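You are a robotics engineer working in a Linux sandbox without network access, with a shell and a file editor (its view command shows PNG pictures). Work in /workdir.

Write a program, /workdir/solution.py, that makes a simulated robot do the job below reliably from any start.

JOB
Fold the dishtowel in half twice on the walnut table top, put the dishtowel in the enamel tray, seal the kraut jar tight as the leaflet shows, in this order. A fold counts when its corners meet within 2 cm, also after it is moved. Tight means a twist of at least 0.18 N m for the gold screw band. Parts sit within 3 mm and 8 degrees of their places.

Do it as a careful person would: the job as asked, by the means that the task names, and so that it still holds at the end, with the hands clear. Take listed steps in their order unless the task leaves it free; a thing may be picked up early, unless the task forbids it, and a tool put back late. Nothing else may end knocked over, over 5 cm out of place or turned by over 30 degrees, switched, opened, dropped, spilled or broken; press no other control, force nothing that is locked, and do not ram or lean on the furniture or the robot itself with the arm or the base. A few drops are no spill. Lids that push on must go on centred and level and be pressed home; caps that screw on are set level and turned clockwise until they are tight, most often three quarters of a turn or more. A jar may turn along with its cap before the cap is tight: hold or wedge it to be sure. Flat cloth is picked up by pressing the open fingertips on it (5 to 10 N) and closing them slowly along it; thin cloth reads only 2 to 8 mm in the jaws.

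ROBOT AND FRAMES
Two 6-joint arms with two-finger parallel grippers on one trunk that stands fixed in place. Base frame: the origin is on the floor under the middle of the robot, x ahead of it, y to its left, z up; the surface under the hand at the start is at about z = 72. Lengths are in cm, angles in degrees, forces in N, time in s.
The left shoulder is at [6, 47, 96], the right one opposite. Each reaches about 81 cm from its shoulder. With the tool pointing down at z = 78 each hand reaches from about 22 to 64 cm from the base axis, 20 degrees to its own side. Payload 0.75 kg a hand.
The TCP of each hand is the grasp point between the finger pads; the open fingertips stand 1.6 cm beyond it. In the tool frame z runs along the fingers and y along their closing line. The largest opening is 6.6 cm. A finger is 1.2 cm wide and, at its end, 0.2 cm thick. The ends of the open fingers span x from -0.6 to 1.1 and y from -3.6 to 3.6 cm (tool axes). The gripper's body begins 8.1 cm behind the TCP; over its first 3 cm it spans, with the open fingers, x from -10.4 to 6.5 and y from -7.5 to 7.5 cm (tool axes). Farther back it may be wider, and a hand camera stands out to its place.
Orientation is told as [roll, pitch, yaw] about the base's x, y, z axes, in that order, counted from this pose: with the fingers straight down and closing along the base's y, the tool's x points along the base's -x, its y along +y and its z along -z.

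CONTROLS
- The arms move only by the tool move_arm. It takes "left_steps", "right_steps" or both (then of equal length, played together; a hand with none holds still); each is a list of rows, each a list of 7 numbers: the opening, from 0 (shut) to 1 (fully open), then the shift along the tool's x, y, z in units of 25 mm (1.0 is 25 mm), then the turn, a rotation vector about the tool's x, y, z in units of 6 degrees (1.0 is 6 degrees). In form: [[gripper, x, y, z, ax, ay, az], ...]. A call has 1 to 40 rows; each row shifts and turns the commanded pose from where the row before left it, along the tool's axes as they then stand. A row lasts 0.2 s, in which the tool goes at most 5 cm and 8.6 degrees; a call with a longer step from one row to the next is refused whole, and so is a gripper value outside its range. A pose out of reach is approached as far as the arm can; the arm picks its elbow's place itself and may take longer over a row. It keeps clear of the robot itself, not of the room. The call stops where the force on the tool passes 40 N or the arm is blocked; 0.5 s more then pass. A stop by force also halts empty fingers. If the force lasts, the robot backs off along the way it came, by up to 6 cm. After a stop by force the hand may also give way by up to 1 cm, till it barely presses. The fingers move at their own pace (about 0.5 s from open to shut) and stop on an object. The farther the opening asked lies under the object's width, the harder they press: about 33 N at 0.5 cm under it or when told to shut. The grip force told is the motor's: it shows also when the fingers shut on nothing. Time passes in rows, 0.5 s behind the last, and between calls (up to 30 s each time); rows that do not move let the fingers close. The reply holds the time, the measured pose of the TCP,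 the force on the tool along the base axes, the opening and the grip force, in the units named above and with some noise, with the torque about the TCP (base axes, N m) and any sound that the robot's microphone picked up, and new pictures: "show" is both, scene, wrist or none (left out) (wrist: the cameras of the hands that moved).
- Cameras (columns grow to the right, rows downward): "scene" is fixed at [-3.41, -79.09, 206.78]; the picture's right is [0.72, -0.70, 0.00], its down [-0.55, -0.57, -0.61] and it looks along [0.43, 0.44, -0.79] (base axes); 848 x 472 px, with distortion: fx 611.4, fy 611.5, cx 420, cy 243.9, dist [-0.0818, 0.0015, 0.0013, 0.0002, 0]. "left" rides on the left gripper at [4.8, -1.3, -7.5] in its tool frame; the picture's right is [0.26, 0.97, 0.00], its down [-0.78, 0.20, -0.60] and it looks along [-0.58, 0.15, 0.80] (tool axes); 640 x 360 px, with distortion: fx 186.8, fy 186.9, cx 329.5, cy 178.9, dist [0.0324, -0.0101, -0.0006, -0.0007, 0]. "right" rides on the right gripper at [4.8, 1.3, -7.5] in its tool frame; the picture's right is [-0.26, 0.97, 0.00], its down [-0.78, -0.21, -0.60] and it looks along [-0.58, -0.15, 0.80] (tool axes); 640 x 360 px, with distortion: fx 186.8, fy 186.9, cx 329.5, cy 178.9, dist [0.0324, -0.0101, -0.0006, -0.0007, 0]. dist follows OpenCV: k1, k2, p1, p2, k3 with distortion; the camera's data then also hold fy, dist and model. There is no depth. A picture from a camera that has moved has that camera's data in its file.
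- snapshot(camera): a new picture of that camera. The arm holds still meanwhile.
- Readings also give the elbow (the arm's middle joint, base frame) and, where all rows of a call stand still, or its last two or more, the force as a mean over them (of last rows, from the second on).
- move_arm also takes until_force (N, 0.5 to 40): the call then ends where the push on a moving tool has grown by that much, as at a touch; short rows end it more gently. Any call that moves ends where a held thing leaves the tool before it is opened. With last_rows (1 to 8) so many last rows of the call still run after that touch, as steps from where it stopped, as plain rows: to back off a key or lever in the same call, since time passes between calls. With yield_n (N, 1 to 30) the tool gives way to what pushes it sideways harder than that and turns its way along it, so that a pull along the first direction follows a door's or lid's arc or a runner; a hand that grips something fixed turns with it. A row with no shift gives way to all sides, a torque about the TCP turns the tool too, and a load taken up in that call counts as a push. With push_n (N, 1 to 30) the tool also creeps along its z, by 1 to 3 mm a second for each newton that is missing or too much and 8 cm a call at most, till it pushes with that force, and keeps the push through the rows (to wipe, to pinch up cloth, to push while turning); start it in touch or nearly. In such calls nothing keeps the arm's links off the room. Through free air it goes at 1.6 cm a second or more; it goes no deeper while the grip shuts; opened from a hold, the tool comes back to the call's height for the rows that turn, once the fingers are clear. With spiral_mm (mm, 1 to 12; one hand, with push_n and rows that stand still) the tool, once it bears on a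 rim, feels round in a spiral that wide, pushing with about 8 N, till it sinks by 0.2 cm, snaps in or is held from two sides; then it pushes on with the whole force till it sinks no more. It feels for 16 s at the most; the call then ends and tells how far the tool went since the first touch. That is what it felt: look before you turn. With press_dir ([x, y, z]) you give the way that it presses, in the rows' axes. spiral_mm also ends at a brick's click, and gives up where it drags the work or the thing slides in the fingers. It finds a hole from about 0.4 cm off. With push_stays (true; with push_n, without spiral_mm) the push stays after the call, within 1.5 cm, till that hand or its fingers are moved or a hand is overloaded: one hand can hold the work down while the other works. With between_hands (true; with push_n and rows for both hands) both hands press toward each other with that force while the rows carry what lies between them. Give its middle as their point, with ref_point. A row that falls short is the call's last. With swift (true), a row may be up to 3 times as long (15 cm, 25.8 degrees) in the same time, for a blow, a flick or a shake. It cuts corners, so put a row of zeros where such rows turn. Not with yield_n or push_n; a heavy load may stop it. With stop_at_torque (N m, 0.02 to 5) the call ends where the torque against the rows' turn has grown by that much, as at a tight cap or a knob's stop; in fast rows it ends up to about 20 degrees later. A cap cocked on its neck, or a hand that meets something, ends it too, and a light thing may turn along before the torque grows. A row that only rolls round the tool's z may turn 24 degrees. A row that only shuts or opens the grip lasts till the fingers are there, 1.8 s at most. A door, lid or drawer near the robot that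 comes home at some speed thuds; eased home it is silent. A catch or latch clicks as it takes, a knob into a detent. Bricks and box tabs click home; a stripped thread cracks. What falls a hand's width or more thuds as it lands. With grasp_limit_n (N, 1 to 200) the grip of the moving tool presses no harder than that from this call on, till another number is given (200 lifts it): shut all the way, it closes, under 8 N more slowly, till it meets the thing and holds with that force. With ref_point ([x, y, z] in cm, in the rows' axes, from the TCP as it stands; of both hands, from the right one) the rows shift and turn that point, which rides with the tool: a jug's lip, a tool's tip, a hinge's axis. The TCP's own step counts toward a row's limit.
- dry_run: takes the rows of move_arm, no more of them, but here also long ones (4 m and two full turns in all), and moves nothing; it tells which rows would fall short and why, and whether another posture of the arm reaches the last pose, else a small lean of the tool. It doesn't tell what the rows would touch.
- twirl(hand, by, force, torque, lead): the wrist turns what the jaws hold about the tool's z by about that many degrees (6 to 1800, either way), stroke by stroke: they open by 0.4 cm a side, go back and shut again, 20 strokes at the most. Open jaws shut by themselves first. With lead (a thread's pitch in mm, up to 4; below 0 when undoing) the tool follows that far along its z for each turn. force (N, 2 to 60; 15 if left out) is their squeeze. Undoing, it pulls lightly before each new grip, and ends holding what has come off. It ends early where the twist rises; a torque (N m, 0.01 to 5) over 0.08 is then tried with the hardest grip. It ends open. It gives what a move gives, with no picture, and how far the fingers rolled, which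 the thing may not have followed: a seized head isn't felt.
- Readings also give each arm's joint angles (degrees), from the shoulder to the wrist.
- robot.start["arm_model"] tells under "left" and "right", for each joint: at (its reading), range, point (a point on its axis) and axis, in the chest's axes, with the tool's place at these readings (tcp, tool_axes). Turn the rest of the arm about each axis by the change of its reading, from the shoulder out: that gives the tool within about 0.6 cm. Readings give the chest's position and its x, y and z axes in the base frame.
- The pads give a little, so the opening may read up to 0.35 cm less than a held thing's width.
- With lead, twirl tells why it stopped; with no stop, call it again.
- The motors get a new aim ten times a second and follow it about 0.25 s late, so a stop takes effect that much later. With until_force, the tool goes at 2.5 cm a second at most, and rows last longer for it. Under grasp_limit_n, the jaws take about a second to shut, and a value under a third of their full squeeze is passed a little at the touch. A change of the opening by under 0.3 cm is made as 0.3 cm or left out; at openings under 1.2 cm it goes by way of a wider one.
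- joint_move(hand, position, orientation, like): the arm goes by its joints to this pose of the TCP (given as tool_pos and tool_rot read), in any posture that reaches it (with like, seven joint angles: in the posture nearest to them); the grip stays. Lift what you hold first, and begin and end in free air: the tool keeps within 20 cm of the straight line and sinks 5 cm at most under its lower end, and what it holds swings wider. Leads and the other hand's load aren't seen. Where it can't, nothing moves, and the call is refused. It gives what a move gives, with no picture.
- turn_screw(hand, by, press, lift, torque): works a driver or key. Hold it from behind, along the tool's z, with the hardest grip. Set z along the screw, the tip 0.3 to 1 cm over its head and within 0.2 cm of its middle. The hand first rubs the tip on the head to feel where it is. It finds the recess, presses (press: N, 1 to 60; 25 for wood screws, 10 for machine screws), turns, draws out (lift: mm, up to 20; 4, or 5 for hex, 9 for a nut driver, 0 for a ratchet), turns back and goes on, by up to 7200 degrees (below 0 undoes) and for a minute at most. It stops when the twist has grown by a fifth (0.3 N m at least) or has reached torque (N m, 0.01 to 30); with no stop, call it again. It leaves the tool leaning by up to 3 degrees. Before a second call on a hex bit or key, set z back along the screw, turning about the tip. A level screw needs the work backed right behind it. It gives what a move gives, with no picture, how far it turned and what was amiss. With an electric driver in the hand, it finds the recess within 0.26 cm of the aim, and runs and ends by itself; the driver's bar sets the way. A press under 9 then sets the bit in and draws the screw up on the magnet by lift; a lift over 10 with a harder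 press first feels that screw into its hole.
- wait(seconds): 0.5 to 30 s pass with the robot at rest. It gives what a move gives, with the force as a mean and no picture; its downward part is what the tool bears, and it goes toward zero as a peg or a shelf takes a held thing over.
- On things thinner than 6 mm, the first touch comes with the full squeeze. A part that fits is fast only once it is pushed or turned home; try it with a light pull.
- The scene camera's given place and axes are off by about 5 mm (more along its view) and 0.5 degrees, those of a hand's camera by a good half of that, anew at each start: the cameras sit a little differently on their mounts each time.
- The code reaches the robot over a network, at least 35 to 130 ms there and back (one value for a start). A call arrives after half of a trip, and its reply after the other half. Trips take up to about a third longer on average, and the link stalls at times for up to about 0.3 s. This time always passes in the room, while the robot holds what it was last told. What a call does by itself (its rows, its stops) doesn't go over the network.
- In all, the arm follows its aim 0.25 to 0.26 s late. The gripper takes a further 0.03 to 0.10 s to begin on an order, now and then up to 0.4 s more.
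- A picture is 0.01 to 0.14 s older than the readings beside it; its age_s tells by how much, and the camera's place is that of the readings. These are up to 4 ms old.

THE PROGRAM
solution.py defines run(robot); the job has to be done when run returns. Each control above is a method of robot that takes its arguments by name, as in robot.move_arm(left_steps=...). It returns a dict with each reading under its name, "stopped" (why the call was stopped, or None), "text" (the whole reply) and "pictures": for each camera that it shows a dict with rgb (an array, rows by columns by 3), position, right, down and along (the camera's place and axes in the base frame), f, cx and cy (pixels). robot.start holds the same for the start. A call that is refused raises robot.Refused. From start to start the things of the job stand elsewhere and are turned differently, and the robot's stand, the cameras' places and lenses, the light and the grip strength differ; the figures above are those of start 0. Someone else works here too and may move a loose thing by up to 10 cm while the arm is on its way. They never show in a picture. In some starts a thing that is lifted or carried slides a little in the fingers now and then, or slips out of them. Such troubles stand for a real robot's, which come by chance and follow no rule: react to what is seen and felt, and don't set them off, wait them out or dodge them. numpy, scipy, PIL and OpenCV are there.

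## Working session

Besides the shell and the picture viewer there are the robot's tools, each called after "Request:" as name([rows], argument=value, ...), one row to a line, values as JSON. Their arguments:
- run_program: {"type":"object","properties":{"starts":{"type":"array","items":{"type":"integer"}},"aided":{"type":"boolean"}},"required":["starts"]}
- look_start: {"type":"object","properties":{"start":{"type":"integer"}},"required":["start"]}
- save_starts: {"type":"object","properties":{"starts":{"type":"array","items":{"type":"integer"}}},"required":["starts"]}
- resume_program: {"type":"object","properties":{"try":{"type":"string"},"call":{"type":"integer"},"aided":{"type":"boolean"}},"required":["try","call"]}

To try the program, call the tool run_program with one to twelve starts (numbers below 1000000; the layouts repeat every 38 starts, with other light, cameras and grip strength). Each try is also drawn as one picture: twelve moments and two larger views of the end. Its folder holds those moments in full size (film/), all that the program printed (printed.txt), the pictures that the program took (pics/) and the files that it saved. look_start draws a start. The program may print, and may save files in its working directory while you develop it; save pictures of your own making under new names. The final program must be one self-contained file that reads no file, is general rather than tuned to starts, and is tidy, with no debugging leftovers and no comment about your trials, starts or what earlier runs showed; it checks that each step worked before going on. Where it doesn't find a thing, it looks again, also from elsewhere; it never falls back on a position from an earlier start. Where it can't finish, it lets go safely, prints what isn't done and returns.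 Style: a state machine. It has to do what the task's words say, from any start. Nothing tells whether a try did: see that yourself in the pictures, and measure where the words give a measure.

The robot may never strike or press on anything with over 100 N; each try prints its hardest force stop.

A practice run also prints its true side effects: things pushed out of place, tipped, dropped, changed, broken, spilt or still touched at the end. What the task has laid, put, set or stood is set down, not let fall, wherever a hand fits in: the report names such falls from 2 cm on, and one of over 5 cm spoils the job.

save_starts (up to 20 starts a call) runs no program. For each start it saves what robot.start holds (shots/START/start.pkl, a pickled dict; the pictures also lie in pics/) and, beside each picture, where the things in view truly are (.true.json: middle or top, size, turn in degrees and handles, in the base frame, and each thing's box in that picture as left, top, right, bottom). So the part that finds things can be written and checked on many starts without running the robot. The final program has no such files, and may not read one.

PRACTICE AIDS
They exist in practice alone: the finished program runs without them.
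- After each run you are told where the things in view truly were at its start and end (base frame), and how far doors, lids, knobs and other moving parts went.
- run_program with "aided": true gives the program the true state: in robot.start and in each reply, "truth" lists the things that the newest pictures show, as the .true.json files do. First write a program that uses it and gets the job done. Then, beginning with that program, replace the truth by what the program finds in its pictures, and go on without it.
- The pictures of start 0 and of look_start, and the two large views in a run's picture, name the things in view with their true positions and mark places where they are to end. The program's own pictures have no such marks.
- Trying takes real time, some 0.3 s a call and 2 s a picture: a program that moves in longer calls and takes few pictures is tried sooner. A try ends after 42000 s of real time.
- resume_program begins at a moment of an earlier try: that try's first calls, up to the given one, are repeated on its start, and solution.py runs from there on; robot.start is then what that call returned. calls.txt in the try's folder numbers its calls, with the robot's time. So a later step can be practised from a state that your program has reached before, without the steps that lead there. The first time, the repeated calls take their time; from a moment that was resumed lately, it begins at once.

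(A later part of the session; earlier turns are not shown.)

```bash
cd /workdir; cat src/f_hand.py src/g_seal.py
```

```text
# ---------------------------------------------------------------- handling the round things

GRIPS = {       # radius, the stretch of the body's height that the fingertips may take, and the force
    "jar": (2.55, 10.2, 11.2, 200), "weight": (0.475, 0.95, 2.0, 20), "gasket": (2.55, 0.03, 0.4, 10),
    "lid": (1.19, 1.1, 2.0, 20), "band": (2.88, 0.5, 1.5, 25), "bung": (1.1, 1.15, 1.6, 25),
    "chamber": (1.6, 2.0, 3.6, 20), "bell": (0.95, 2.2, 2.7, 12), "cap": (1.9, 0.4, 1.2, 20),
}
OVERVIEW = ((33, 18), (31, 36), (35, 53), (52, 53), (66, 47), (49, 35), (64, 28), (50, 16))


def grip_opening(name):
    return min(2 * GRIPS[name][0] + 1.4, JAWS)


def nominal_load(name, slant):
    """A body in the frame of a tool that grips it at this angle to its axis."""
    _, low, high, _ = GRIPS[name]
    axis = UP @ tool_axes(0, slant)
    height = (low + high) / 2 + ((high - low) / 2 - 0.62 * abs(axis[0])) * axis[2]
    beyond = (UP - axis * axis[2]) * 0.55 / max(abs(axis[0]), 0.5)
    return Body(name, FINGER * UP - beyond - axis * height, axis)


def bringing(load, target, axes):
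    """The tool pose, turned as little as can be from these axes, that has its load at a target."""
    axes = swing(axes @ load.axis, target.axis) @ axes
    return target.foot - axes @ load.foot, axes


class Handler:
    """Moves the hands among the things, and the round things with the left hand."""

    def __init__(self, rig, scene):
        self.rig, self.scene, self.arm = rig, scene, rig.left
        self.load = None        # the body in the left hand, in the tool's frame

    def plan_for(self, arm):
        self.scene.mind_hand(next(other for other in self.rig.arms if other is not arm).goal)

    def hopping(self, way, margins, openings, load):
        """The poses of a way, raised where they would have less room than the margins."""
        lifts, steps = np.zeros(len(way)), np.arange(len(way))
        for k in steps:
            while lifts[k] < 20:
                lack = margins[k] - min(self.scene.room(raised(way[k], lifts[k]), width, load=load) for width in openings)
                if lack <= 0:
                    break
                lifts[k] += max(lack, 0.5)
        lifts = np.max(lifts - 2.0 * np.maximum(np.abs(steps - steps[:, None]) - 1, 0), 1)
        return [raised(step, lift) for step, lift in zip(way, lifts)]

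    def travel(self, arm, pose, opening=None, look=False):
        """Take a hand to a pose, over whatever is in the way."""
        self.plan_for(arm)
        start, opening = arm.goal, arm.opening if opening is None else opening
        load = self.load if arm is self.arm else None
        count = int(max(norm(pose[0] - start[0]) / 2.7, arm.turn_to(pose) / 6.4)) + 1
        way, arm.goal = [start] + arm.path(pose, count), start
        margins = [min(1.5, *(norm(p[:2] - end[:2]) / 2 + norm(turn_of(axes.T @ r)) / 12 - 0.3 for end, axes in (start, pose)))
                   for p, r in way]
        way = self.hopping(way, margins, [arm.width] if load else [arm.width, opening], load)
        for position, axes in way[1:-1]:
            position -= unit(at_height(position - arm.shoulder, 0)) * max(0, 3 - arm.stretch(position, axes))
        way = way[int(way[0][0][2] == start[0][2]):] + [pose] * int(way[-1][0][2] > pose[0][2] + 0.01)
        plans = {arm: [(*step, opening) for step in way]}
        return self.rig.move_and_look(plans, speed=20)[0] if look else self.rig.move(plans, speed=20, still=1)

    def viewpoint(self, arm, spot, distance, steep, heading):
        """A pose that sees a spot, as near as can be to this angle from the vertical and this heading."""
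        self.plan_for(arm)
        sight = unit((1.8, 0, FINGER) - arm.mount[0])
        options = itertools.product(range(-180, 180, 15), range(-45, 46, 15), (0, 4, 8))
        for spin, lean, more in sorted(options, key=lambda o: abs(o[0]) / 4 + abs(o[1]) + 4 * o[2]):
            axes = tool_axes(heading + spin, steep + lean - angle(sight, UP))
            pose = spot - axes @ (arm.mount[0] + sight * (distance + more)), axes
            if arm.stretch(*pose) > 3 and self.scene.room(pose, JAWS) > 1.5 and arm.reaches(*pose):
                return pose
        raise Trouble("there is no way to look at " + str(spot.round()))

    def look_at(self, arm, *sight):
        return self.travel(arm, self.viewpoint(arm, *sight), JAWS, look=True)

    def overview(self):
        return [self.look_at(self.arm, np.array([x, y, TABLE]), 27, 5, 100 if x > 45 else 60) for x, y in OVERVIEW]

    def inspect(self, name):
        """Look at a body from close by, and search for it if it is not where it was."""
        last = self.scene.bodies.get(name)
        for distance, span in ((16, 2), (25, 14)) * bool(last):
            heading = bearing(last.middle - self.arm.shoulder)
            views = [self.look_at(self.arm, last.middle, distance, 22, heading + spin) for spin in (60, -15)]
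            if self.scene.search(name, views, (last.middle - span - 6, last.middle + span + 6)):
                return self.scene.bodies[name]
        self.scene.bodies.pop(name, None)
        if self.scene.search(name, self.overview(), PARTS_AREA):
            raise Trouble(f"the {name} is somewhere else")
        raise Trouble(f"the {name} is not to be found")

    def best_pose(self, load, target, heading, without=()):
        """A roomy and reachable tool pose that has a load at a target, near a heading; or None."""
        self.plan_for(self.arm)
        frame = turn(UP * bearing(target.axis)) @ turn(Y * target.lean)
        opening, options = grip_opening(load.name), []
        for spin in range(0, 360, 12):
            pose = bringing(load, target, frame @ tool_axes(spin) @ swing(load.axis, -UP))
            if angle(pose[1][:, 2], -UP) < 62 and abs(pose[1][2, 1]) < 0.3 and self.arm.stretch(*pose) > 2.5:
                room = min(self.scene.room(raised(pose, lift), opening, (load.name, *without)) for lift in (0, 4))
                cost = abs(wrap(bearing(np.cross(pose[1][:, 1], UP)) - heading)) / 90 - 3 * min(room, 0.6)
                options += [(cost, pose)] * bool(room > 0)
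        return next((pose for _, pose in sorted(options, key=lambda option: option[0])
                     if self.arm.reaches(*pose) and self.arm.reaches(*raised(pose, 4))), None)

    def grasps(self, body, limit=180):
        """Ways to pick a body up, as pairs of the load that it makes and the tool's pose; the straightest first."""
        without = {"gasket": ("peg",), "jar": ("neck",)}.get(body.name, ())
        for slant in sorted(range(-limit, limit + 1, 5), key=abs):
            if abs(abs(slant) - body.lean) <= 50:
                load = nominal_load(body.name, slant)
                if pose := self.best_pose(load, body, bearing(body.middle - self.arm.shoulder) + 30, without):
                    yield load, pose

    def pick(self, load, pose):
        """Pick a body up and hold it just clear of where it was."""
        rig, arm, name = self.rig, self.arm, load.name
        body, (radius, _, _, force) = self.scene.bodies[name], GRIPS[name]
        hover = body.hull()[:, 2].max() + 1.2 - (pose[0] + FINGER * pose[1][:, 2])[2]
        view = self.travel(arm, raised(pose, hover), grip_opening(name), look=True)
        others, slack = self.scene.others(), (1, 1, 0.08) + ((1, 1, 5) if 12 < body.lean < 168 else (0.1, 0.1, 0.1))
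        body = body.aligned([view], others, 0.8).fitted([view], others, slack)
        log('low look', describe(body)) #DEV
        if body.merit < SURE - 0.3 * (name == "jar"):
            raise Trouble(f"the {name} is no longer there")
        pose = bringing(load, body, pose[1])
        rig.move({arm: [raised(pose, hover - 0.6)]}, speed=6, still=1)
        rig.settle([arm], 0.1, 3)
        rig.move({arm: [pose]}, speed=5, still=1)
        rig.settle([arm], 0.06, 4)
        load = body.seen_from(arm.pose)
        log('at grasp', round(arm.error(), 2), load.foot, arm.force) #DEV
        rig.grip([arm], 0, 0, grasp_limit_n=force)
        log('gripped', arm.width) #DEV
        if not -0.55 < arm.width - 2 * radius < 0.3:
            self.release(name)
            raise Trouble(f"the {name} is not in the fingers")
        self.load = load.moved(-Y * load.middle[1])
        del self.scene.bodies[name]

    def held(self):
        return self.load.carried(self.arm.pose)

    def measure_load(self, views, base=()):
        """Fit the load to the views; it may have slid in the fingers."""
        name, frame, others = self.load.name, self.arm.pose[1], self.scene.others()
        fit = self.held().fitted(views, others, (0.1, 0.1, 0.1, 0.5, 1.5, 0.5), (3, 2, 2, 1.5, 1.5), frame)
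        if fit.merit < 0.75:
            guesses = [self.held().moved(0, turn(frame[:, 1] * lean)).aligned(views, others, 1.0, frame[:, [0, 2, 1]])
                       for lean in (0, -8, 8, -18, 18)]
            slid = max(guesses, key=lambda guess: guess.merit).fitted(views, others, (0.5, 0.1, 0.5, 1, 8, 1), frame=frame)
            fit = slid if slid.merit > fit.merit + 0.06 else fit
        self.load = fit.seen_from(self.arm.pose)
        log('load', self.load.foot, self.load.axis, 'merit', round(fit.merit, 2), 'w', self.arm.width, describe(fit)) #DEV
        if self.arm.width < 2 * GRIPS[name][0] - 0.7:
            raise Trouble(f"the {name} has slipped out")

    def release(self, name, gap=1.2):
        """Open the fingers and draw the hand up."""
        opening = min(max(self.arm.width, 2 * GRIPS[name][0]) + gap, JAWS)
        if self.load:
            self.scene.bodies[name], self.load = self.held(), None
        self.rig.grip([self.arm], opening, opening)
        self.rig.move({self.arm: [raised(self.arm.pose, 1.0)]}, speed=4, free=False)
        self.rig.move({self.arm: [raised(self.arm.goal, 3.5)]}, speed=8, still=1)

    def free_spots(self, name, avoid):
        """Places on the table within easy reach and away from a point, the best first."""
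        spots = grid((self.scene.near_edge + 4, 12), (58, 56), 2.0, TABLE + 0.5).reshape(-1, 3)
        gaps = self.scene.gaps(spots, (name,))
        reach, last = norm((spots - self.arm.shoulder)[:, :2]), self.scene.bodies[name].middle
        cost = 0.05 * norm(spots - last) + np.maximum(7 - gaps, 0) + 0.3 * np.maximum(np.abs(reach - 42) - 7, 0)
        cost += 0.6 * np.maximum(16 - norm(spots - avoid), 0)
        return spots[np.argsort(cost)[:9:3]]

    def relay(self, body, leans, avoid):
        """Put a body down at a handier place, with the first of these leans that can be had."""
        grasps, spots = list(self.grasps(body)), self.free_spots(body.name, avoid)
        for lean, (load, pose), spot, spin in itertools.product(leans, grasps, spots, (0, 180, 90, -90)):
            heading = bearing(spot - self.arm.shoulder)
            target = Body(body.name, spot, turn(np.cross(UP, toward(heading + spin)) * lean) @ UP).resting(TABLE)
            if (lean or not spin) and abs(angle(load.axis, -UP) - lean) < 50 and (down := self.best_pose(load, target, heading)):
                self.pick(load, pose)
                return self.put_down(target, down[1])
        raise Trouble(f"there is no way to move the {body.name}")

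    def lift(self):
        self.measure_load(self.rig.move_and_look({self.arm: [raised(self.arm.goal, 1.8)]}, speed=5))

    def put_down(self, target, axes):
        self.lift()
        self.measure_load([self.travel(self.arm, raised(bringing(self.load, target, axes), 1.5), look=True)])
        pose = bringing(self.load, target, axes)
        self.rig.move({self.arm: [raised(pose, 0.3)]}, speed=5, still=1)
        self.rig.settle([self.arm], 0.1, 2)
        self.rig.move({self.arm: [(*raised(pose, -0.1), None, -UP)]}, speed=3, free=False, still=1)
        self.release(target.name)

    def jar_route(self):
        """Points along a way among the things to a place where both hands can work at the jar."""
        jar = self.scene.bodies["jar"]
        points = grid((self.scene.near_edge + 6, -8), (78, 50), 1.0, TABLE + 1.2)
        index, points = np.arange(points[..., 0].size).reshape(points.shape[:2]), points.reshape(-1, 3)
        gaps = self.scene.gaps(points, ("jar", "neck")) - jar.radius
        reach = norm((points - self.arm.shoulder)[:, :2])
        toll = np.interp(gaps, (0.3, 0.7, 2), (40, 6, 1)) + np.interp(reach, (58, 70, 74), (0, 2, 200))
        a, b = np.hstack([[index[:-1, 1:-1].ravel(), np.roll(index, (-i, -j), (0, 1))[:-1, 1:-1].ravel()]
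                          for i, j in ((0, 1), (1, 0), (1, 1), (1, -1))])
        graph = sparse.csr_matrix(((toll[a] + toll[b]) / 2 * norm(points[a] - points[b]), (a, b)), (len(points),) * 2)
        way, previous = sparse.csgraph.dijkstra(graph, False, norm(points - jar.foot).argmin(), True)
        cost = (0.03 * way + np.maximum(reach - 49, 0) ** 2 / 4 + np.maximum(8 - gaps, 0) ** 2 / 3 + 0.3 * np.maximum(points[:, 0] - 46, 0)
                + 0.5 * np.maximum(norm((points - self.rig.right.shoulder)[:, :2]) - 72, 0))
        route = [cost.argmin()]
        while previous[route[0]] >= 0:
            route.insert(0, previous[route[0]])
        return ndimage.uniform_filter1d(np.vstack([jar.foot, points[route]]), 3, 0, mode="nearest")

    def move_jar(self):
        rig, arm, jar = self.rig, self.arm, self.inspect("jar")
        route = self.jar_route()
        for name in PARTS:
            if name in self.scene.bodies and norm((self.scene.bodies[name].middle - route[-1])[:2]) < 11 and name != "gasket":
                self.relay(self.inspect(name), (0, 90), route[-1])
        route = self.jar_route()
        log('route', route[0], route[-1], len(route)) #DEV
        for load, pose in self.grasps(jar, 45):
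            way = [bringing(load, Body("jar", at_height(point, jar.foot[2])), pose[1]) for point in route[::-2][::-1]]
            if all(arm.reaches(*raised(step, 4)) and self.scene.room(step, JAWS, ("jar", "neck")) > 0.5 for step in way):
                break
        else:
            raise Trouble("there is no way to move the jar")
        self.pick(load, pose)
        down = at_height(way[-1][0], arm.goal[0][2]), arm.goal[1]
        way = [(at_height(position, down[0][2] + 0.7), down[1]) for position, _ in [arm.goal] + way]
        way = [(*step, None, 6 * UP) for step in self.hopping(way, [0.4] * len(way), [arm.width], self.load)]
        log('jar lifts', max(w[0][2] for w in way) - down[0][2]) #DEV
        rig.move({arm: way[:1]}, speed=3, free=False, still=1)
        log('jar up', arm.pose[0] - arm.goal[0]) #DEV
        rig.move({arm: way[1:]}, speed=12, free=False, still=1)
        log('jar there', arm.pose[0] - arm.goal[0], arm.width) #DEV
        rig.move({arm: [(*down, None, -UP)]}, speed=2, free=False, still=2)
        self.release("jar")


# ---------------------------------------------------------------- sealing the jar

SEATS = {       # what a part goes on, the heights over that one's foot where it enters and where it ends, and the push
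    "weight": ("neck", 1.6, -1.3, 2), "gasket": ("neck", 1.6, 1.3, 3), "lid": ("neck", 1.6, 1.2, 8),
    "band": ("lid", 0.9, -0.5, 6), "bung": ("lid", 2.0, 1.0, 24), "chamber": ("bung", 1.9, 0.5, 24),
    "bell": ("chamber", 5.1, 3.0, 0), "cap": ("chamber", 5.1, 3.75, 24),
}


class Sealer:
    """Fits the parts to the jar with the left hand, while the right hand's camera watches from the side."""

    def __init__(self, handler):
        self.handler, self.rig, self.scene, self.arm = handler, handler.rig, handler.scene, handler.arm
        self.side_shift = np.zeros(3)       # by how much the two arms disagree at the jar

    def take_post(self, distance):
        right, spot = self.rig.right, self.scene.bodies["jar"].at(13)
        self.handler.travel(right, self.handler.viewpoint(right, spot, distance, 76, bearing(spot - right.shoulder) + 25), JAWS)

    def measure_neck(self):
        jar = self.handler.inspect("jar")
        neck, heading = Body("neck", jar.at(9.9)), bearing(jar.foot - self.arm.shoulder)
        views = [self.handler.look_at(self.arm, neck.middle, 13.5, 30, heading + spin) for spin in (-30, 110, 40)]
        neck = neck.aligned(views, [], 0.6).fitted(views, [], (1, 1, 0.3, 0.1, 0.1, 0.1))
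        self.scene.bodies |= {"neck": neck, "jar": Body("jar", neck.at(-9.9))}
        log('neck', round(neck.merit, 2), describe(self.scene.bodies['jar'])) #DEV

    def watch(self, base_name):
        """Views from both hands, made to agree on where the base is."""
        above, side = (self.rig.look(arm) for arm in self.rig.arms)
        side.eye = side.eye + self.side_shift
        side.mask_finger(self.arm.pose, self.arm.width, np.sign((side.eye - self.arm.pose[0]) @ self.arm.pose[1][:, 1]))
        others = self.scene.others() + ([self.handler.held()] if self.handler.load else [])
        base = self.scene.bodies[base_name]
        seen = base.aligned([above], others, 0.4).fitted([above], others, (0.3, 0.3, 0.01, 0.01, 0.01, 0.01), (2, 2, 1.5))
        shift = seen.foot - base.foot
        for name in ["jar", "neck"] + PARTS[:PARTS.index(self.part)]:
            self.scene.bodies[name] = self.scene.bodies[name].moved(shift)
        base = self.scene.bodies[base_name]
        found = base.aligned([side], others, 0.4, side.axes).fitted([side], others, (0.3,) * 3 + (0.01,) * 3, (2, 1.5, 1.5))
        sight = unit(base.middle - side.eye)
        change = np.cross(sight, np.cross(base.foot - found.foot, sight))
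        side.eye, self.side_shift = side.eye + change, self.side_shift + change
        log('base', shift, round(seen.merit, 2), 'side', self.side_shift, round(found.merit, 2)) #DEV
        keep(self, [above, side], base) #DEV
        return [above, side]

    def target(self, height):
        return Body(self.part, self.scene.bodies[SEATS[self.part][0]].at(height))

    def height(self):
        return self.handler.held().foot[2] - self.target(0).foot[2]

    def line_up(self, height):
        """Hold the part over its place."""
        for _ in range(2):
            self.rig.move({self.arm: [bringing(self.handler.load, self.target(height), self.arm.goal[1])]}, speed=4, still=1)
            self.rig.settle([self.arm], 0.05, 4)
            self.handler.measure_load(self.watch(SEATS[self.part][0]))
            off = self.handler.held().foot - self.target(height).foot
            log('off', off, 'true', true_offset(self.part)) #DEV
            if norm(off[:2]) < 0.04:
                break

    def fetch(self, name):
        handler, self.part = self.handler, name
        self.take_post(36)
        for _ in range(3):
            body = handler.inspect(name)
            log('inspected', describe(body)) #DEV
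            limit = {"weight": 0, "band": 0, "gasket": 40, "chamber": 60}.get(name, 60 if body.lean > 30 else 20)
            heading = bearing(self.target(0).foot - self.arm.shoulder) + (155 if name == "band" else 40)
            for load, pose in handler.grasps(body, limit):
                if over := handler.best_pose(load, self.target(SEATS[name][1]), heading, ("jar", "neck", *PARTS)):
                    handler.pick(load, pose)
                    handler.lift()
                    handler.travel(self.arm, bringing(handler.load, self.target(SEATS[name][1] + 1.2), over[1]))
                    return self.take_post(22)
            handler.relay(body, (0, 90) if body.lean < 120 else (90, 100), self.scene.bodies["jar"].foot)
        raise Trouble(f"the {name} cannot be taken as it lies")

    def insert(self):
        rig, arm, handler = self.rig, self.arm, self.handler
        base, entry, seat, push = SEATS[self.part]
        self.line_up(entry + 0.7)
        for attempt in range(6):
            self.line_up(entry + 0.25) if attempt else None
            rig.move({arm: [bringing(handler.load, self.target(entry + 0.2), arm.goal[1])]}, speed=3, still=1)
            rig.settle([arm], 0.03, 5)
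            log('over', handler.held().foot - self.target(entry).foot, arm.force) #DEV
            pose = bringing(handler.load, self.target(max(seat, entry - 0.5)), arm.goal[1])
            rig.move({arm: [pose, (*pose, None, -UP * min(push, 6))]}, speed=2, free=False, still=2, may_stop=True)
            log('down', handler.held().foot - self.target(entry).foot, arm.force, true_offset(self.part)) #DEV
            if self.height() < entry - 0.2:
                break
            rig.move({arm: [bringing(handler.load, self.target(entry + 0.3), arm.goal[1])]}, speed=3, free=False)
        else:
            raise Trouble(f"the {self.part} does not go in")
        pose = bringing(handler.load, self.target(seat), arm.goal[1])
        rig.move({arm: [pose, (*pose, None, -UP * push / 2), (*pose, None, -UP * push)]}, speed=2, free=False, still=2, may_stop=True)
        log('seat', handler.held().foot - self.target(seat).foot, arm.force, true_offset(self.part)) #DEV
        if self.part == "band":
            self.screw()
        rig.move({arm: [(arm.pose[0], arm.goal[1])]}, speed=2, free=False, still=1, show="wrist")
        log('eased', handler.held().foot - self.target(seat).foot, arm.force, true_offset(self.part)) #DEV
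        handler.release(self.part, 0.6 if self.part == "weight" else 1.2)
        views = self.watch(base)
        others = self.scene.others()
        body = self.target(seat if self.part != "bell" else 1.6)
        body = body.aligned(views, others, 0.4, np.eye(3)[:, [2, 0, 1]]).fitted(views, others, (0.2, 0.2, 0.2, 2, 2, 2))
        self.scene.bodies[self.part] = body
        log('seated', body.foot - self.target(seat).foot, describe(body), true_offset(self.part)) #DEV

    def screw(self):
        rig, arm = self.rig, self.arm
        self.take_post(28)
        for k in range(16):
            pose = arm.goal[0] - UP * 0.02, turn(-UP * 20) @ arm.goal[1]
            if arm.q[5] < -150:
                break
            rig.move({arm: [(*pose, None, -UP * 10)]}, speed=8, free=False, still=1, may_stop=True, show="wrist")
            log('screw', k, round(self.height(), 2), arm.torque, round(arm.aim[5] - arm.q[5], 2), arm.force, TAP.T['gold screw band']['yaw'], TAP.T['kraut jar']['yaw']) #DEV
```

```bash
cd /workdir; cat dev/harness.py dev/z1.py dev/cl.py dev/x6.py dev/data.py dev/kv.py dev/lg.sh
```

```text
# ================================================================ DEV HARNESS
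import os, pickle, time, traceback
np.set_printoptions(precision=2, suppress=True, linewidth=200)
START = int(os.getcwd().split("start")[-1].split("_")[0]) if "start" in os.getcwd() else -1
LOGF = open('log.txt', 'w') if START >= 0 else None
NAMES=dict(weight='stoneware pickle weight',gasket='orange jar gasket',lid='white airlock lid',band='gold screw band',bung='black rubber bung',chamber='clear airlock chamber',bell='green airlock bell',cap='red airlock cap',jar='kraut jar',board='airlock parts board',tray='enamel tray',towel='dishtowel',leaflet='kraut jar leaflet',table='walnut table top')
class Tap:
    def __init__(s, r): s.r = r; s.start = r.start; s.Refused = r.Refused; s.log = [('start', {}, r.start, None)]; s.last = r.start; s.T = {}; s.rig = None; s.up(r.start); s.kept = []
    def up(s, r):
        for t in r.get('truth') or []: s.T[t['name']] = t
    def __getattr__(s, n):
        def f(**k):
            r = getattr(s.r, n)(**k); s.up(r)
            s.log.append((n, k, r, [(a.aim.copy(), a.goal, a.band.copy()) for a in s.rig.arms] if s.rig else None))
            if 'time_s' in r: s.last = r
            if r.get('stopped'): log('   STOP', r['stopped'][:150])
            for key in r:
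                if 'out of reach' in key: log('   SHORT', key[:10], str(r[key])[:200])
                if 'sound' in key or 'heard' in key: log('   SOUND', key, r[key])
            return r
        return f
TAP = None
def log(*a):
    if LOGF: print(f"[{len(TAP.log)-1} t{TAP.last['time_s']:.0f}]" if TAP else '', *a, file=LOGF, flush=True)
def describe(b):
    t = TAP.T.get(NAMES.get(b.name))
    return f"{b.name} {b.middle.round(1)} lean {b.lean:.0f} m{b.merit:.2f}" + (f" err {b.middle - t['centre']} T{t['tilt']}" if t else '')
def true_offset(n):
    t, j = TAP.T.get(NAMES[n]), TAP.T.get('kraut jar')
    return t and j and f"{np.subtract(t['centre'], j['centre'])[:2]} z{t['foot_top_z'][0] - 72:.1f} T{t['tilt']}"
def keep(sealer, views, base):
    h = sealer.handler
    TAP.kept.append((len(TAP.log) - 1, sealer.part, base.name, [(v.arm.name, v.eye.copy()) for v in views], {n: (b.foot, b.axis) for n, b in h.scene.bodies.items()}, h.load and (h.held().foot, h.held().axis)))
def cached_calibration(rig, force=False):
    f = f'/workdir/dev/cal/{START}.v2'
    if os.path.exists(f) and not force:
        cal, features, tray = pickle.load(open(f, 'rb')); views = []
        for a, c in zip(rig.arms, cal): a.offsets, a.sag, a.mount, a.white = c
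    else:
        views = survey(rig); features = calibrate(rig.arms, views)
        for a in rig.arms: balance_white(a, views)
        s = Scene(); s.add_tray(views); tray = s.boxes['tray']; tray = tray.middle, tray.half * 2, tray.axes
        pickle.dump(([(a.offsets, a.sag, a.mount, a.white) for a in rig.arms], features, tray), open(f, 'wb'))
    pickle.dump([(a.offsets, a.sag, a.mount) for a in rig.arms], open('cal.pkl', 'wb'))
    for a in rig.arms: a.goal = a.pose
    scene = Scene(); scene.boxes |= find_leaflet(features); scene.boxes['tray'] = Box(*tray)
    return scene, views
def run(robot):
    global TAP
    TAP = Tap(robot)
    try: experiment(TAP)
    except Exception: log(traceback.format_exc()); print(traceback.format_exc()[-300:])
    finally: pickle.dump(TAP.log, open('log.pkl', 'wb')); pickle.dump(TAP.kept, open('kept.pkl', 'wb'))
def new_rig(tap):
    tap.rig = Rig(tap); return tap.rig
def dump_towel(rig,h,views):
    R=rig.right; c,A,k=find_rectangle(views,'towel',(30,40),72.2,((15,-40),(75,35))); h.scene.near_edge=c[0]-17
    p=at_height(c+[-2,-14,0],TABLE+.2+FINGER); B=tool_axes(90,0); tray=h.scene.boxes['tray'].middle
    h.travel(R,(p+UP*3,B),6)
    for k in range(3):
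        rig.move({R:[(p,B,6),(p,B,None,-UP*10)]},speed=5,free=False,still=1); rig.grip([R],4,2,0,0); rig.move({R:[(p+UP*3,B)]},speed=6,free=False,may_stop=True)
        if R.width>.1: break
    q=np.array([min(tray[0],50),tray[1]-6,84]); rig.move({R:[(p+[0,-8,8],B),(q,B),(q+[0,-8,-2],B)]},free=False,may_stop=True); rig.grip([R],JAWS); rig.move({R:[(np.array([36,-30,95.]),tool_axes(60,20))]})
def start_job(tap):
    rig=new_rig(tap); scene,views=cached_calibration(rig); h=Handler(rig,scene); L,R=rig.arms
    rig.move({R:[(np.array([34,-24,96.]),tool_axes(45,10))]})
    views=h.overview()
    for n in ['jar']+PARTS: log(describe(scene.bodies[n]) if scene.search(n,views,PARTS_AREA) else 'MISSING '+n)
    scene.add_board(views); log('board',scene.boxes['board'].middle,tap.T.get(NAMES['board'],{}).get('centre'))
    return rig,scene,h,views
def experiment(tap):
    rig,scene,h,views=start_job(tap); L,R=rig.arms
    views=views+[h.look_at(R,np.array([45,-8,72.]),32,10,60)]
    dump_towel(rig,h,views)
    h.move_jar(); s=Sealer(h); s.measure_neck()
    for n in PARTS:
        log('=====',n)
        for k in range(3):
            try: s.fetch(n); break
            except Trouble as e:
                log('TROUBLE',e)
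                if h.load: raise
        else: return
        s.insert()
import itertools
def corners(): return np.array(TAP.T['dishtowel']['own_corners'])
def cl(tag,rig,arms=None): log(tag,' '.join(f"{a.name[0]}{a.pose[0].round(1).tolist()} w{a.width} Fz{a.force[2]:.0f}" for a in arms or rig.arms),'|',corners().tolist(),TAP.T['dishtowel']['top_z'])
def tip_pose(tip,axes):
    low=max(-0.6*-axes[2,0],1.1*-axes[2,0])
    return tip+UP*low-FINGER*axes[:,2],axes
def body_clear(pose):
    pts=np.array([[6.5,1.5,-6],[6.5,-1.5,-6],[6.5,1.5,-9],[6.5,-1.5,-9]]+[[x,y,z] for x in(-2.6,2.6) for y in(-7.5,7.5) for z in(-8.1,-11)]+[[3,0,-20],[-3,0,-20]])@pose[1].T+pose[0]
    return np.all((pts[:,0]>18.5)|(pts[:,2]>85))
def can(a,pose): return body_clear(pose) and a.reaches(*pose)
def pinch(rig,jobs,w0=6.,F=9,base=.2,n=4,show='both',lift=3.,hover=6,tries=2):
    """jobs: arm -> (point, axes)"""
    way=lambda a,lift=0.,push=0.,w=None:(*tip_pose(at_height(jobs[a][0],TABLE+base+lift),jobs[a][1]),w,-UP*push)
    rig.move({a:[way(a,max(hover,min(a.goal[0][2]-TABLE-2,12)),0,w0),way(a,min(hover,3.))] for a in jobs},still=1)
    rig.settle(list(jobs),.2,2); todo=list(jobs)
    for k in range(tries):
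        rig.move({a:[way(a),way(a,0,F+5*k)] for a in todo},speed=5,free=False,still=1); cl('press',rig,jobs)
        rig.grip(todo,*np.linspace(w0,0,n+1)[1:],0)
        if rig.stopped: rig.grip(todo,0,0)
        rig.move({a:[way(a),way(a,1.2)] for a in todo},speed=6,free=False,still=1)
        todo=[a for a in jobs if a.width<.1]
        if not todo: break
        log('missed',[a.name for a in todo]); rig.grip(todo,w0)
    rig.move({a:[way(a,lift)] for a in jobs},speed=6,free=False,show=show); cl('lift',rig,jobs)
    return not todo
def release(rig,arms,w=3.,up=14,d=np.zeros(3)):
    rig.grip(arms,w/2,w)
    rig.move({a:[(a.goal[0]+UP*1.5+d*1.5,a.goal[1]),(a.goal[0]+UP*4+d*2,a.goal[1]),(a.goal[0]+UP*up+d*2,a.goal[1],JAWS)] for a in arms},speed=10,show='both')
def spread():
    C=corners(); return np.round([norm((C[i]-C[j])[:2]) for i in range(4) for j in range(i)],1)
def lay_path(p,d,h,last=.8): return [at_height(p+d*x,TABLE+z) for x,z in [(-h-7,h+1.2),(-h-1,h-1.8),(-h+3,h-4.5),(-2,3),(0,last)]]
def frame():
    C=corners(); C=C[np.argsort(-C[:,1])]; l=C[:2][np.argsort(C[:2,0])]; r=C[2:][np.argsort(C[2:,0])]
    v=unit((l-r).mean(0)*[1,1,0]); return l,r,np.cross(v,UP),v
def lay_poses(grips,end,dphi,d,h,roll,last):
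    Rz=turn(UP*dphi); r=np.cross(UP,d)*np.sign(d[0])
    rolls=np.array([1,1,.8,.2,0] if d[0]<0 else [0,0,.2,.9,1])*roll
    return {a:[tip_pose(p+Rz@o,turn(-r*t)@Rz@A) for p,t in zip(lay_path(end,d,h,last),rolls)] for a,(o,A) in grips.items()}
def hang_and_lay(rig,grips,mid,plan,dphi,d,end,h,show='scene'):
    up=at_height(mid,TABLE+h+2); top=lay_path(end,d,h)[0]+UP*.8
    rig.move({a:[tip_pose(up-UP*3+o,B)] for a,(o,B) in grips.items()},speed=10,free=False)
    rig.move({a:[tip_pose(up+(top-up)*t*t+turn(UP*dphi*t)@o,turn(UP*dphi*t)@B) for t in(.1,.25,.4,.55,.7)[:1+int(abs(dphi)/20)]]+[(plan[a][0][0]+UP*.8,plan[a][0][1])] for a,(o,B) in grips.items()},speed=10,still=3,show='both',free=False); cl('high',rig)
    rig.move({a:plan[a][:3] for a in grips},speed=8,show=show,free=False); cl('mid',rig)
    rig.move({a:plan[a][3:] for a in grips},speed=8,show=show,free=False); cl('laid',rig)
def fold1(rig,w0=6.,F=10,inset=5,taut=.4):
    L,R=rig.arms; l,r,u,v=frame(); hd=bearing(u); H={L:hd-90,R:hd+90}
    M={L:l.mean(0)-v*inset,R:r.mean(0)+v*inset}; h=15.9-w0/2; c=(M[L]+M[R])/2
    dphi=(-12 if c[1]<-7 else 0)-hd; d=-turn(UP*dphi)@u; end=np.array([max(29.5,c[0]-16.5),c[1]-(1.5 if c[1]<-7 else 0),0])
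    grips={}
    for a in M:
        o=(M[a]-c)*[1,1,0]; o+=unit(o)*taut
        for t,roll in sorted(itertools.product(range(0,50,5),(15,)),key=sum):
            A=tool_axes(H[a],t)
            if can(a,tip_pose(M[a],A)) and can(a,tip_pose(M[a]+UP*(h+2),A)) and all(can(a,w) for w in lay_poses({a:(o,A)},end,dphi,d,h,roll,.8)[a]): break
        else: raise Trouble('no reach')
        log('lean',a.name,t); grips[a]=o,A
    if not pinch(rig,{a:(M[a],grips[a][1]) for a in M},w0,F,show='scene'): return
    hang_and_lay(rig,grips,c,lay_poses(grips,end,dphi,d,h,15,.8),dphi,d,end,h)
    release(rig,rig.arms); cl('end1',rig); log(spread())
    return end
def carry_plan(grips,u,h,turns,want):
    opts=[]
    for dphi,sg,ex,ey,roll in itertools.product(turns,(1,-1),np.arange(28,52,2.),np.arange(-24,16,2.),(0,15,30)):
        r=turn(UP*dphi)@u; d=np.cross(UP,r)*sg; end=np.array([ex,ey,0])
        box=np.array([end+d*a+r*b for a in(2,-h-4) for b in(-7.5,7.5)])
        if box[:,0].min()<want[0]-19 or box[:,1].min()<want[1]-20 or box[:,1].max()>want[1]+19: continue
        opts.append((abs(d[1])*2+roll/15+norm((box.mean(0)-want+[6,6,0])[:2])/10+2*(d[0]>0),dphi,d,end,roll))
    for cost,dphi,d,end,roll in sorted(opts,key=lambda o:o[0]):
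        plan=lay_poses(grips,end,dphi,d,h,roll,1.2)
        if all(can(a,plan[a][i]) for i in(0,-1,2) for a in plan):
            log('carry',dphi,d,end,roll); return plan,dphi,d,end
    raise Trouble('no carry plan')
def fold2(rig,kind,F=13,w0=6.3,w1=5.5):
    L,R=rig.arms; l,r,u,v=frame(); c=(l+r).mean(0)/2; crease=c-u*14.3; hd=bearing(u)
    far,near=(L,R) if c[1]>-2 and L.reaches(*tip_pose(crease+u*13,tool_axes(hd))) else (R,L); side=1 if far is L else -1
    P={near:crease+u*2.3,far:crease+u*13}; A={near:tool_axes(hd,28),far:tool_axes(hd,0)}
    log('fold2',kind,far.name,P[near],P[far],[can(a,tip_pose(P[a],A[a])) for a in P])
    at=lambda a,z,w=None,y=0,push=0:(*tip_pose(at_height(P[a]+v*y,TABLE+z),A[a]),w,-UP*push)
    rig.move({a:[at(a,12,w0,14 if a is L else -14),at(a,8,w0)] for a in P},show='both')
    if kind=='G3':
        rig.move({a:[at(a,3.5)] for a in P})
        if not pinch(rig,{near:(P[near],A[near])},w0,F,base=.4,lift=4,hover=3): return
    elif not pinch(rig,{a:(P[a],A[a]) for a in P},w0,F,base=.4,lift=3): return
    again=[far] if kind=='G1' else [far,near]
    rig.move({a:[at(a,1.3)] for a in ([near] if kind=='G3' else P)},speed=5,free=False)
    rig.grip(again,3,w1,show='both'); cl('opened',rig)
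    rig.move({a:[at(a,.4),at(a,.4,push=2)] for a in again},speed=4,free=False,show='both'); rig.grip(again,3.5,1.5,0,0)
    if rig.stopped: rig.grip(again,0,0)
    rig.move({a:[at(a,3)] for a in P},speed=5,free=False,show='both'); cl('regrip',rig)
    h=17.5; mid=(P[near]+P[far])/2; dz=1. if kind=='G1' else 0
    grips={a:((P[a]-mid)*1.05+UP*(dz/2 if a is near else -dz/2),A[a]) for a in P}
    plan,dphi,d,end=carry_plan(grips,u,h,[side*t for t in(90,75,60,45)],np.array(TAP.T0))
    hang_and_lay(rig,grips,mid,plan,dphi,d,end,h)
    release(rig,rig.arms,w=3.5,d=d*(d[0]>0)); cl('end2',rig); log(spread())
    return d,end
def experiment(tap):
    rig=new_rig(tap); cached_calibration(rig); L,R=rig.arms; rig.call('snapshot',camera='scene'); tap.T0=corners().mean(0)
    kind={3:'G1',13:'G1',5:'G1',4:'G2',6:'G2',10:'G2',8:'G3',14:'G3'}[START]
    if fold1(rig) is None: return
    fold2(rig,kind)
    rig.move({L:[(np.array([30,40,100.]),tool_axes(-45))],R:[(np.array([30,-20,95.]),tool_axes(45,10))]},show='both')
exec(open('/workdir/dev/src.py').read())
NAMES=dict(weight='stoneware pickle weight',gasket='orange jar gasket',lid='white airlock lid',band='gold screw band',bung='black rubber bung',chamber='clear airlock chamber',bell='green airlock bell',cap='red airlock cap',jar='kraut jar',board='airlock parts board',tray='enamel tray',towel='dishtowel',leaflet='kraut jar leaflet',table='walnut table top')
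SURVEYS={s:f'/workdir/runs/020_start{s}' for s in(0,1,2,7,9,11,15,18,20,22,29,34)}; SURVEYS.update({s:f'/workdir/runs/013_start{s}' for s in(6,8,10,13)}); SURVEYS.update({s:f'/workdir/runs/009_start{s}' for s in(3,4,5,14)})
def load(d,upto=None,cal=None):
    L=pickle.load(open(d+'/log.pkl','rb')); s=int(d.split('start')[-1].split('_')[0]); arms=[Arm(n,L[0][2]) for n in('left','right')]
    f=d+'/cal.pkl' if os.path.exists(d+'/cal.pkl') else f'/workdir/dev/cal/{s}.pkl'
    for a,c in zip(arms,pickle.load(open(f,'rb'))): a.offsets,a.sag,a.mount=c
    views=[];T={}
    for i,e in enumerate(L[:upto]):
        r=e[2]
        for t in r.get('truth') or []: T[t['name']]=t
        if 'left_tool_pos' in r:
            for a in arms: a.read(r)
        for a in arms:
            if a.name in (r.get('pictures') or {}): v=View(r['pictures'][a.name],a); v.call=i; v.T={k:T[n] for k,n in NAMES.items() if n in T}; views.append(v)
    for a in arms:
        if any(v.arm is a for v in views): balance_white(a,views[:30])
    return arms,views,{k:T[n] for k,n in NAMES.items() if n in T}
def draw(v,bodies,c=None,r=60,k=4,others=()):
    p=v.project(bodies[0].middle if c is None else c); M=np.array([[-k,0,k*(r+p[0])],[0,-k,k*(r+p[1])]],float)
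    im=cv2.warpAffine(v.rgb,M,(int(2*r*k),int(2*r*k)),flags=cv2.INTER_CUBIC)
    for b in bodies:
        P=b.edges(v,list(bodies)+list(others))[0]
        for q in v.project(P)@M[:,:2].T+M[:,2]: cv2.circle(im,(int(round(q[0])),int(round(q[1]))),1,(255,0,255),-1)
    return im[...,::-1]
def sheet(ims,n=4,f='v/a.png'):
    ims=list(ims); ims+=[ims[0]*0]*(-len(ims)%n); cv2.imwrite(f,np.vstack([np.hstack(ims[i:i+n]) for i in range(0,len(ims),n)]))
def profile(pairs,r1,z0,z1,st=.02,others=()):
    """pairs: (body, view). mean edginess over (r,z) on the half facing the eye and the far half"""
    R=np.arange(.1,r1,st);Z=np.arange(z1,z0,-st); acc=np.zeros((2,len(Z),len(R))); n=acc*0
    for b,v in pairs:
        f=unit(np.cross(b.axis,np.cross(v.eye-b.foot,b.axis))); s=np.cross(b.axis,f)
        for th in np.arange(0,6.28,.2):
            P=b.foot+Z[:,None,None]*b.axis+R[None,:,None]*(np.cos(th)*f+np.sin(th)*s); px,nn=v.normals(P,np.cos(th)*s-np.sin(th)*f)
            ok=v.shows(px); k=int(np.cos(th)<0); e=v.edginess(px,nn); acc[k]+=np.minimum(e/(1-e),5)*ok; n[k]+=ok
    return acc/(n+1),R,Z
def show_profile(pairs,r1,z0,z1,st=.02,k=2):
    A,R,Z=profile(pairs,r1,z0,z1,st); A=A/A.max((1,2),keepdims=True); im=np.stack([A[0],(A[0]*A[1])**.5,A[1]],-1)**1.5
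    im=cv2.resize((im*255).astype(np.uint8),None,fx=k,fy=k,interpolation=cv2.INTER_CUBIC)
    for ring in pairs[0][0].rings:
        for r in ring[:2]:
            for z in ring[2:]: cv2.circle(im,(int(((r-.1)/st+.5)*k),int(((z1-z)/st+.5)*k)),3,(0,255,255),1)
    return im
"""kv.py RUN calls... : crops of the kept watch views with the model drawn"""
exec(open('/workdir/dev/data.py').read())
def kept(d):
    arms,views,T=load(d); K=pickle.load(open(d+'/kept.pkl','rb')); out=[]
    for call,part,base,eyes,bodies,held in K:
        vs=[[v for v in views if v.call<=call and v.arm.name==n][-1] for n,e in eyes]
        out.append(dict(call=call,part=part,base=base,views=vs,eyes=[e for n,e in eyes],bodies={n:Body(n,*b) for n,b in bodies.items()},held=held and Body(part,*held)))
    return arms,views,out
def crop(v,c,r,bodies=(),others=(),size=380):
    p=v.project(c); rp=r*187/norm(c-v.eye)*1.15; k=size/2/rp; M=np.array([[-k,0,k*(rp+p[0])],[0,-k,k*(rp+p[1])]],float)
    im=cv2.warpAffine(v.rgb,M,(size,size),flags=cv2.INTER_CUBIC)
    for b in bodies:
        for q in v.project(b.edges(v,list(bodies)+list(others))[0])@M[:,:2].T+M[:,2]: cv2.circle(im,(int(round(q[0])),int(round(q[1]))),1,(255,0,255),-1)
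    return np.ascontiguousarray(im[...,::-1])
if __name__=='__main__' and len(sys.argv)>1:
    arms,views,K=kept('/workdir/runs/'+sys.argv[1]); ims=[]
    for c in map(int,sys.argv[2:]):
        k=min(K,key=lambda k:abs(k['call']-c)); b=k['bodies'][k['base']]; bs=[b]+([k['held']] if k['held'] else [k['bodies'][k['part']]])
        for v,e in zip(k['views'],k['eyes']):
            v.eye=e; ims+=[crop(v,b.at(b.height),3.8),crop(v,b.at(b.height),3.8,bs,k['bodies'].values())]
    sheet(ims,4)
#!/bin/sh
r=$1; from=$2; shift; shift
for s in "$@"; do echo == $s; sed -n "/$from/,\$p" /workdir/runs/${r}_start$s/log.txt | grep -v -e press -e laid | sed -e 's/, /,/g' -e 's/ l\[[^]]*\]//' -e 's/ r\[[^]]*\]//' -e 's/ Fz[-0-9]*//g' -e 's/^\[\([0-9]*\) t[0-9]*\]/\1/' -e 's/\],\[/ ; /g' -e 's/,72\.[12]//g'| cut -c1-170; done
```

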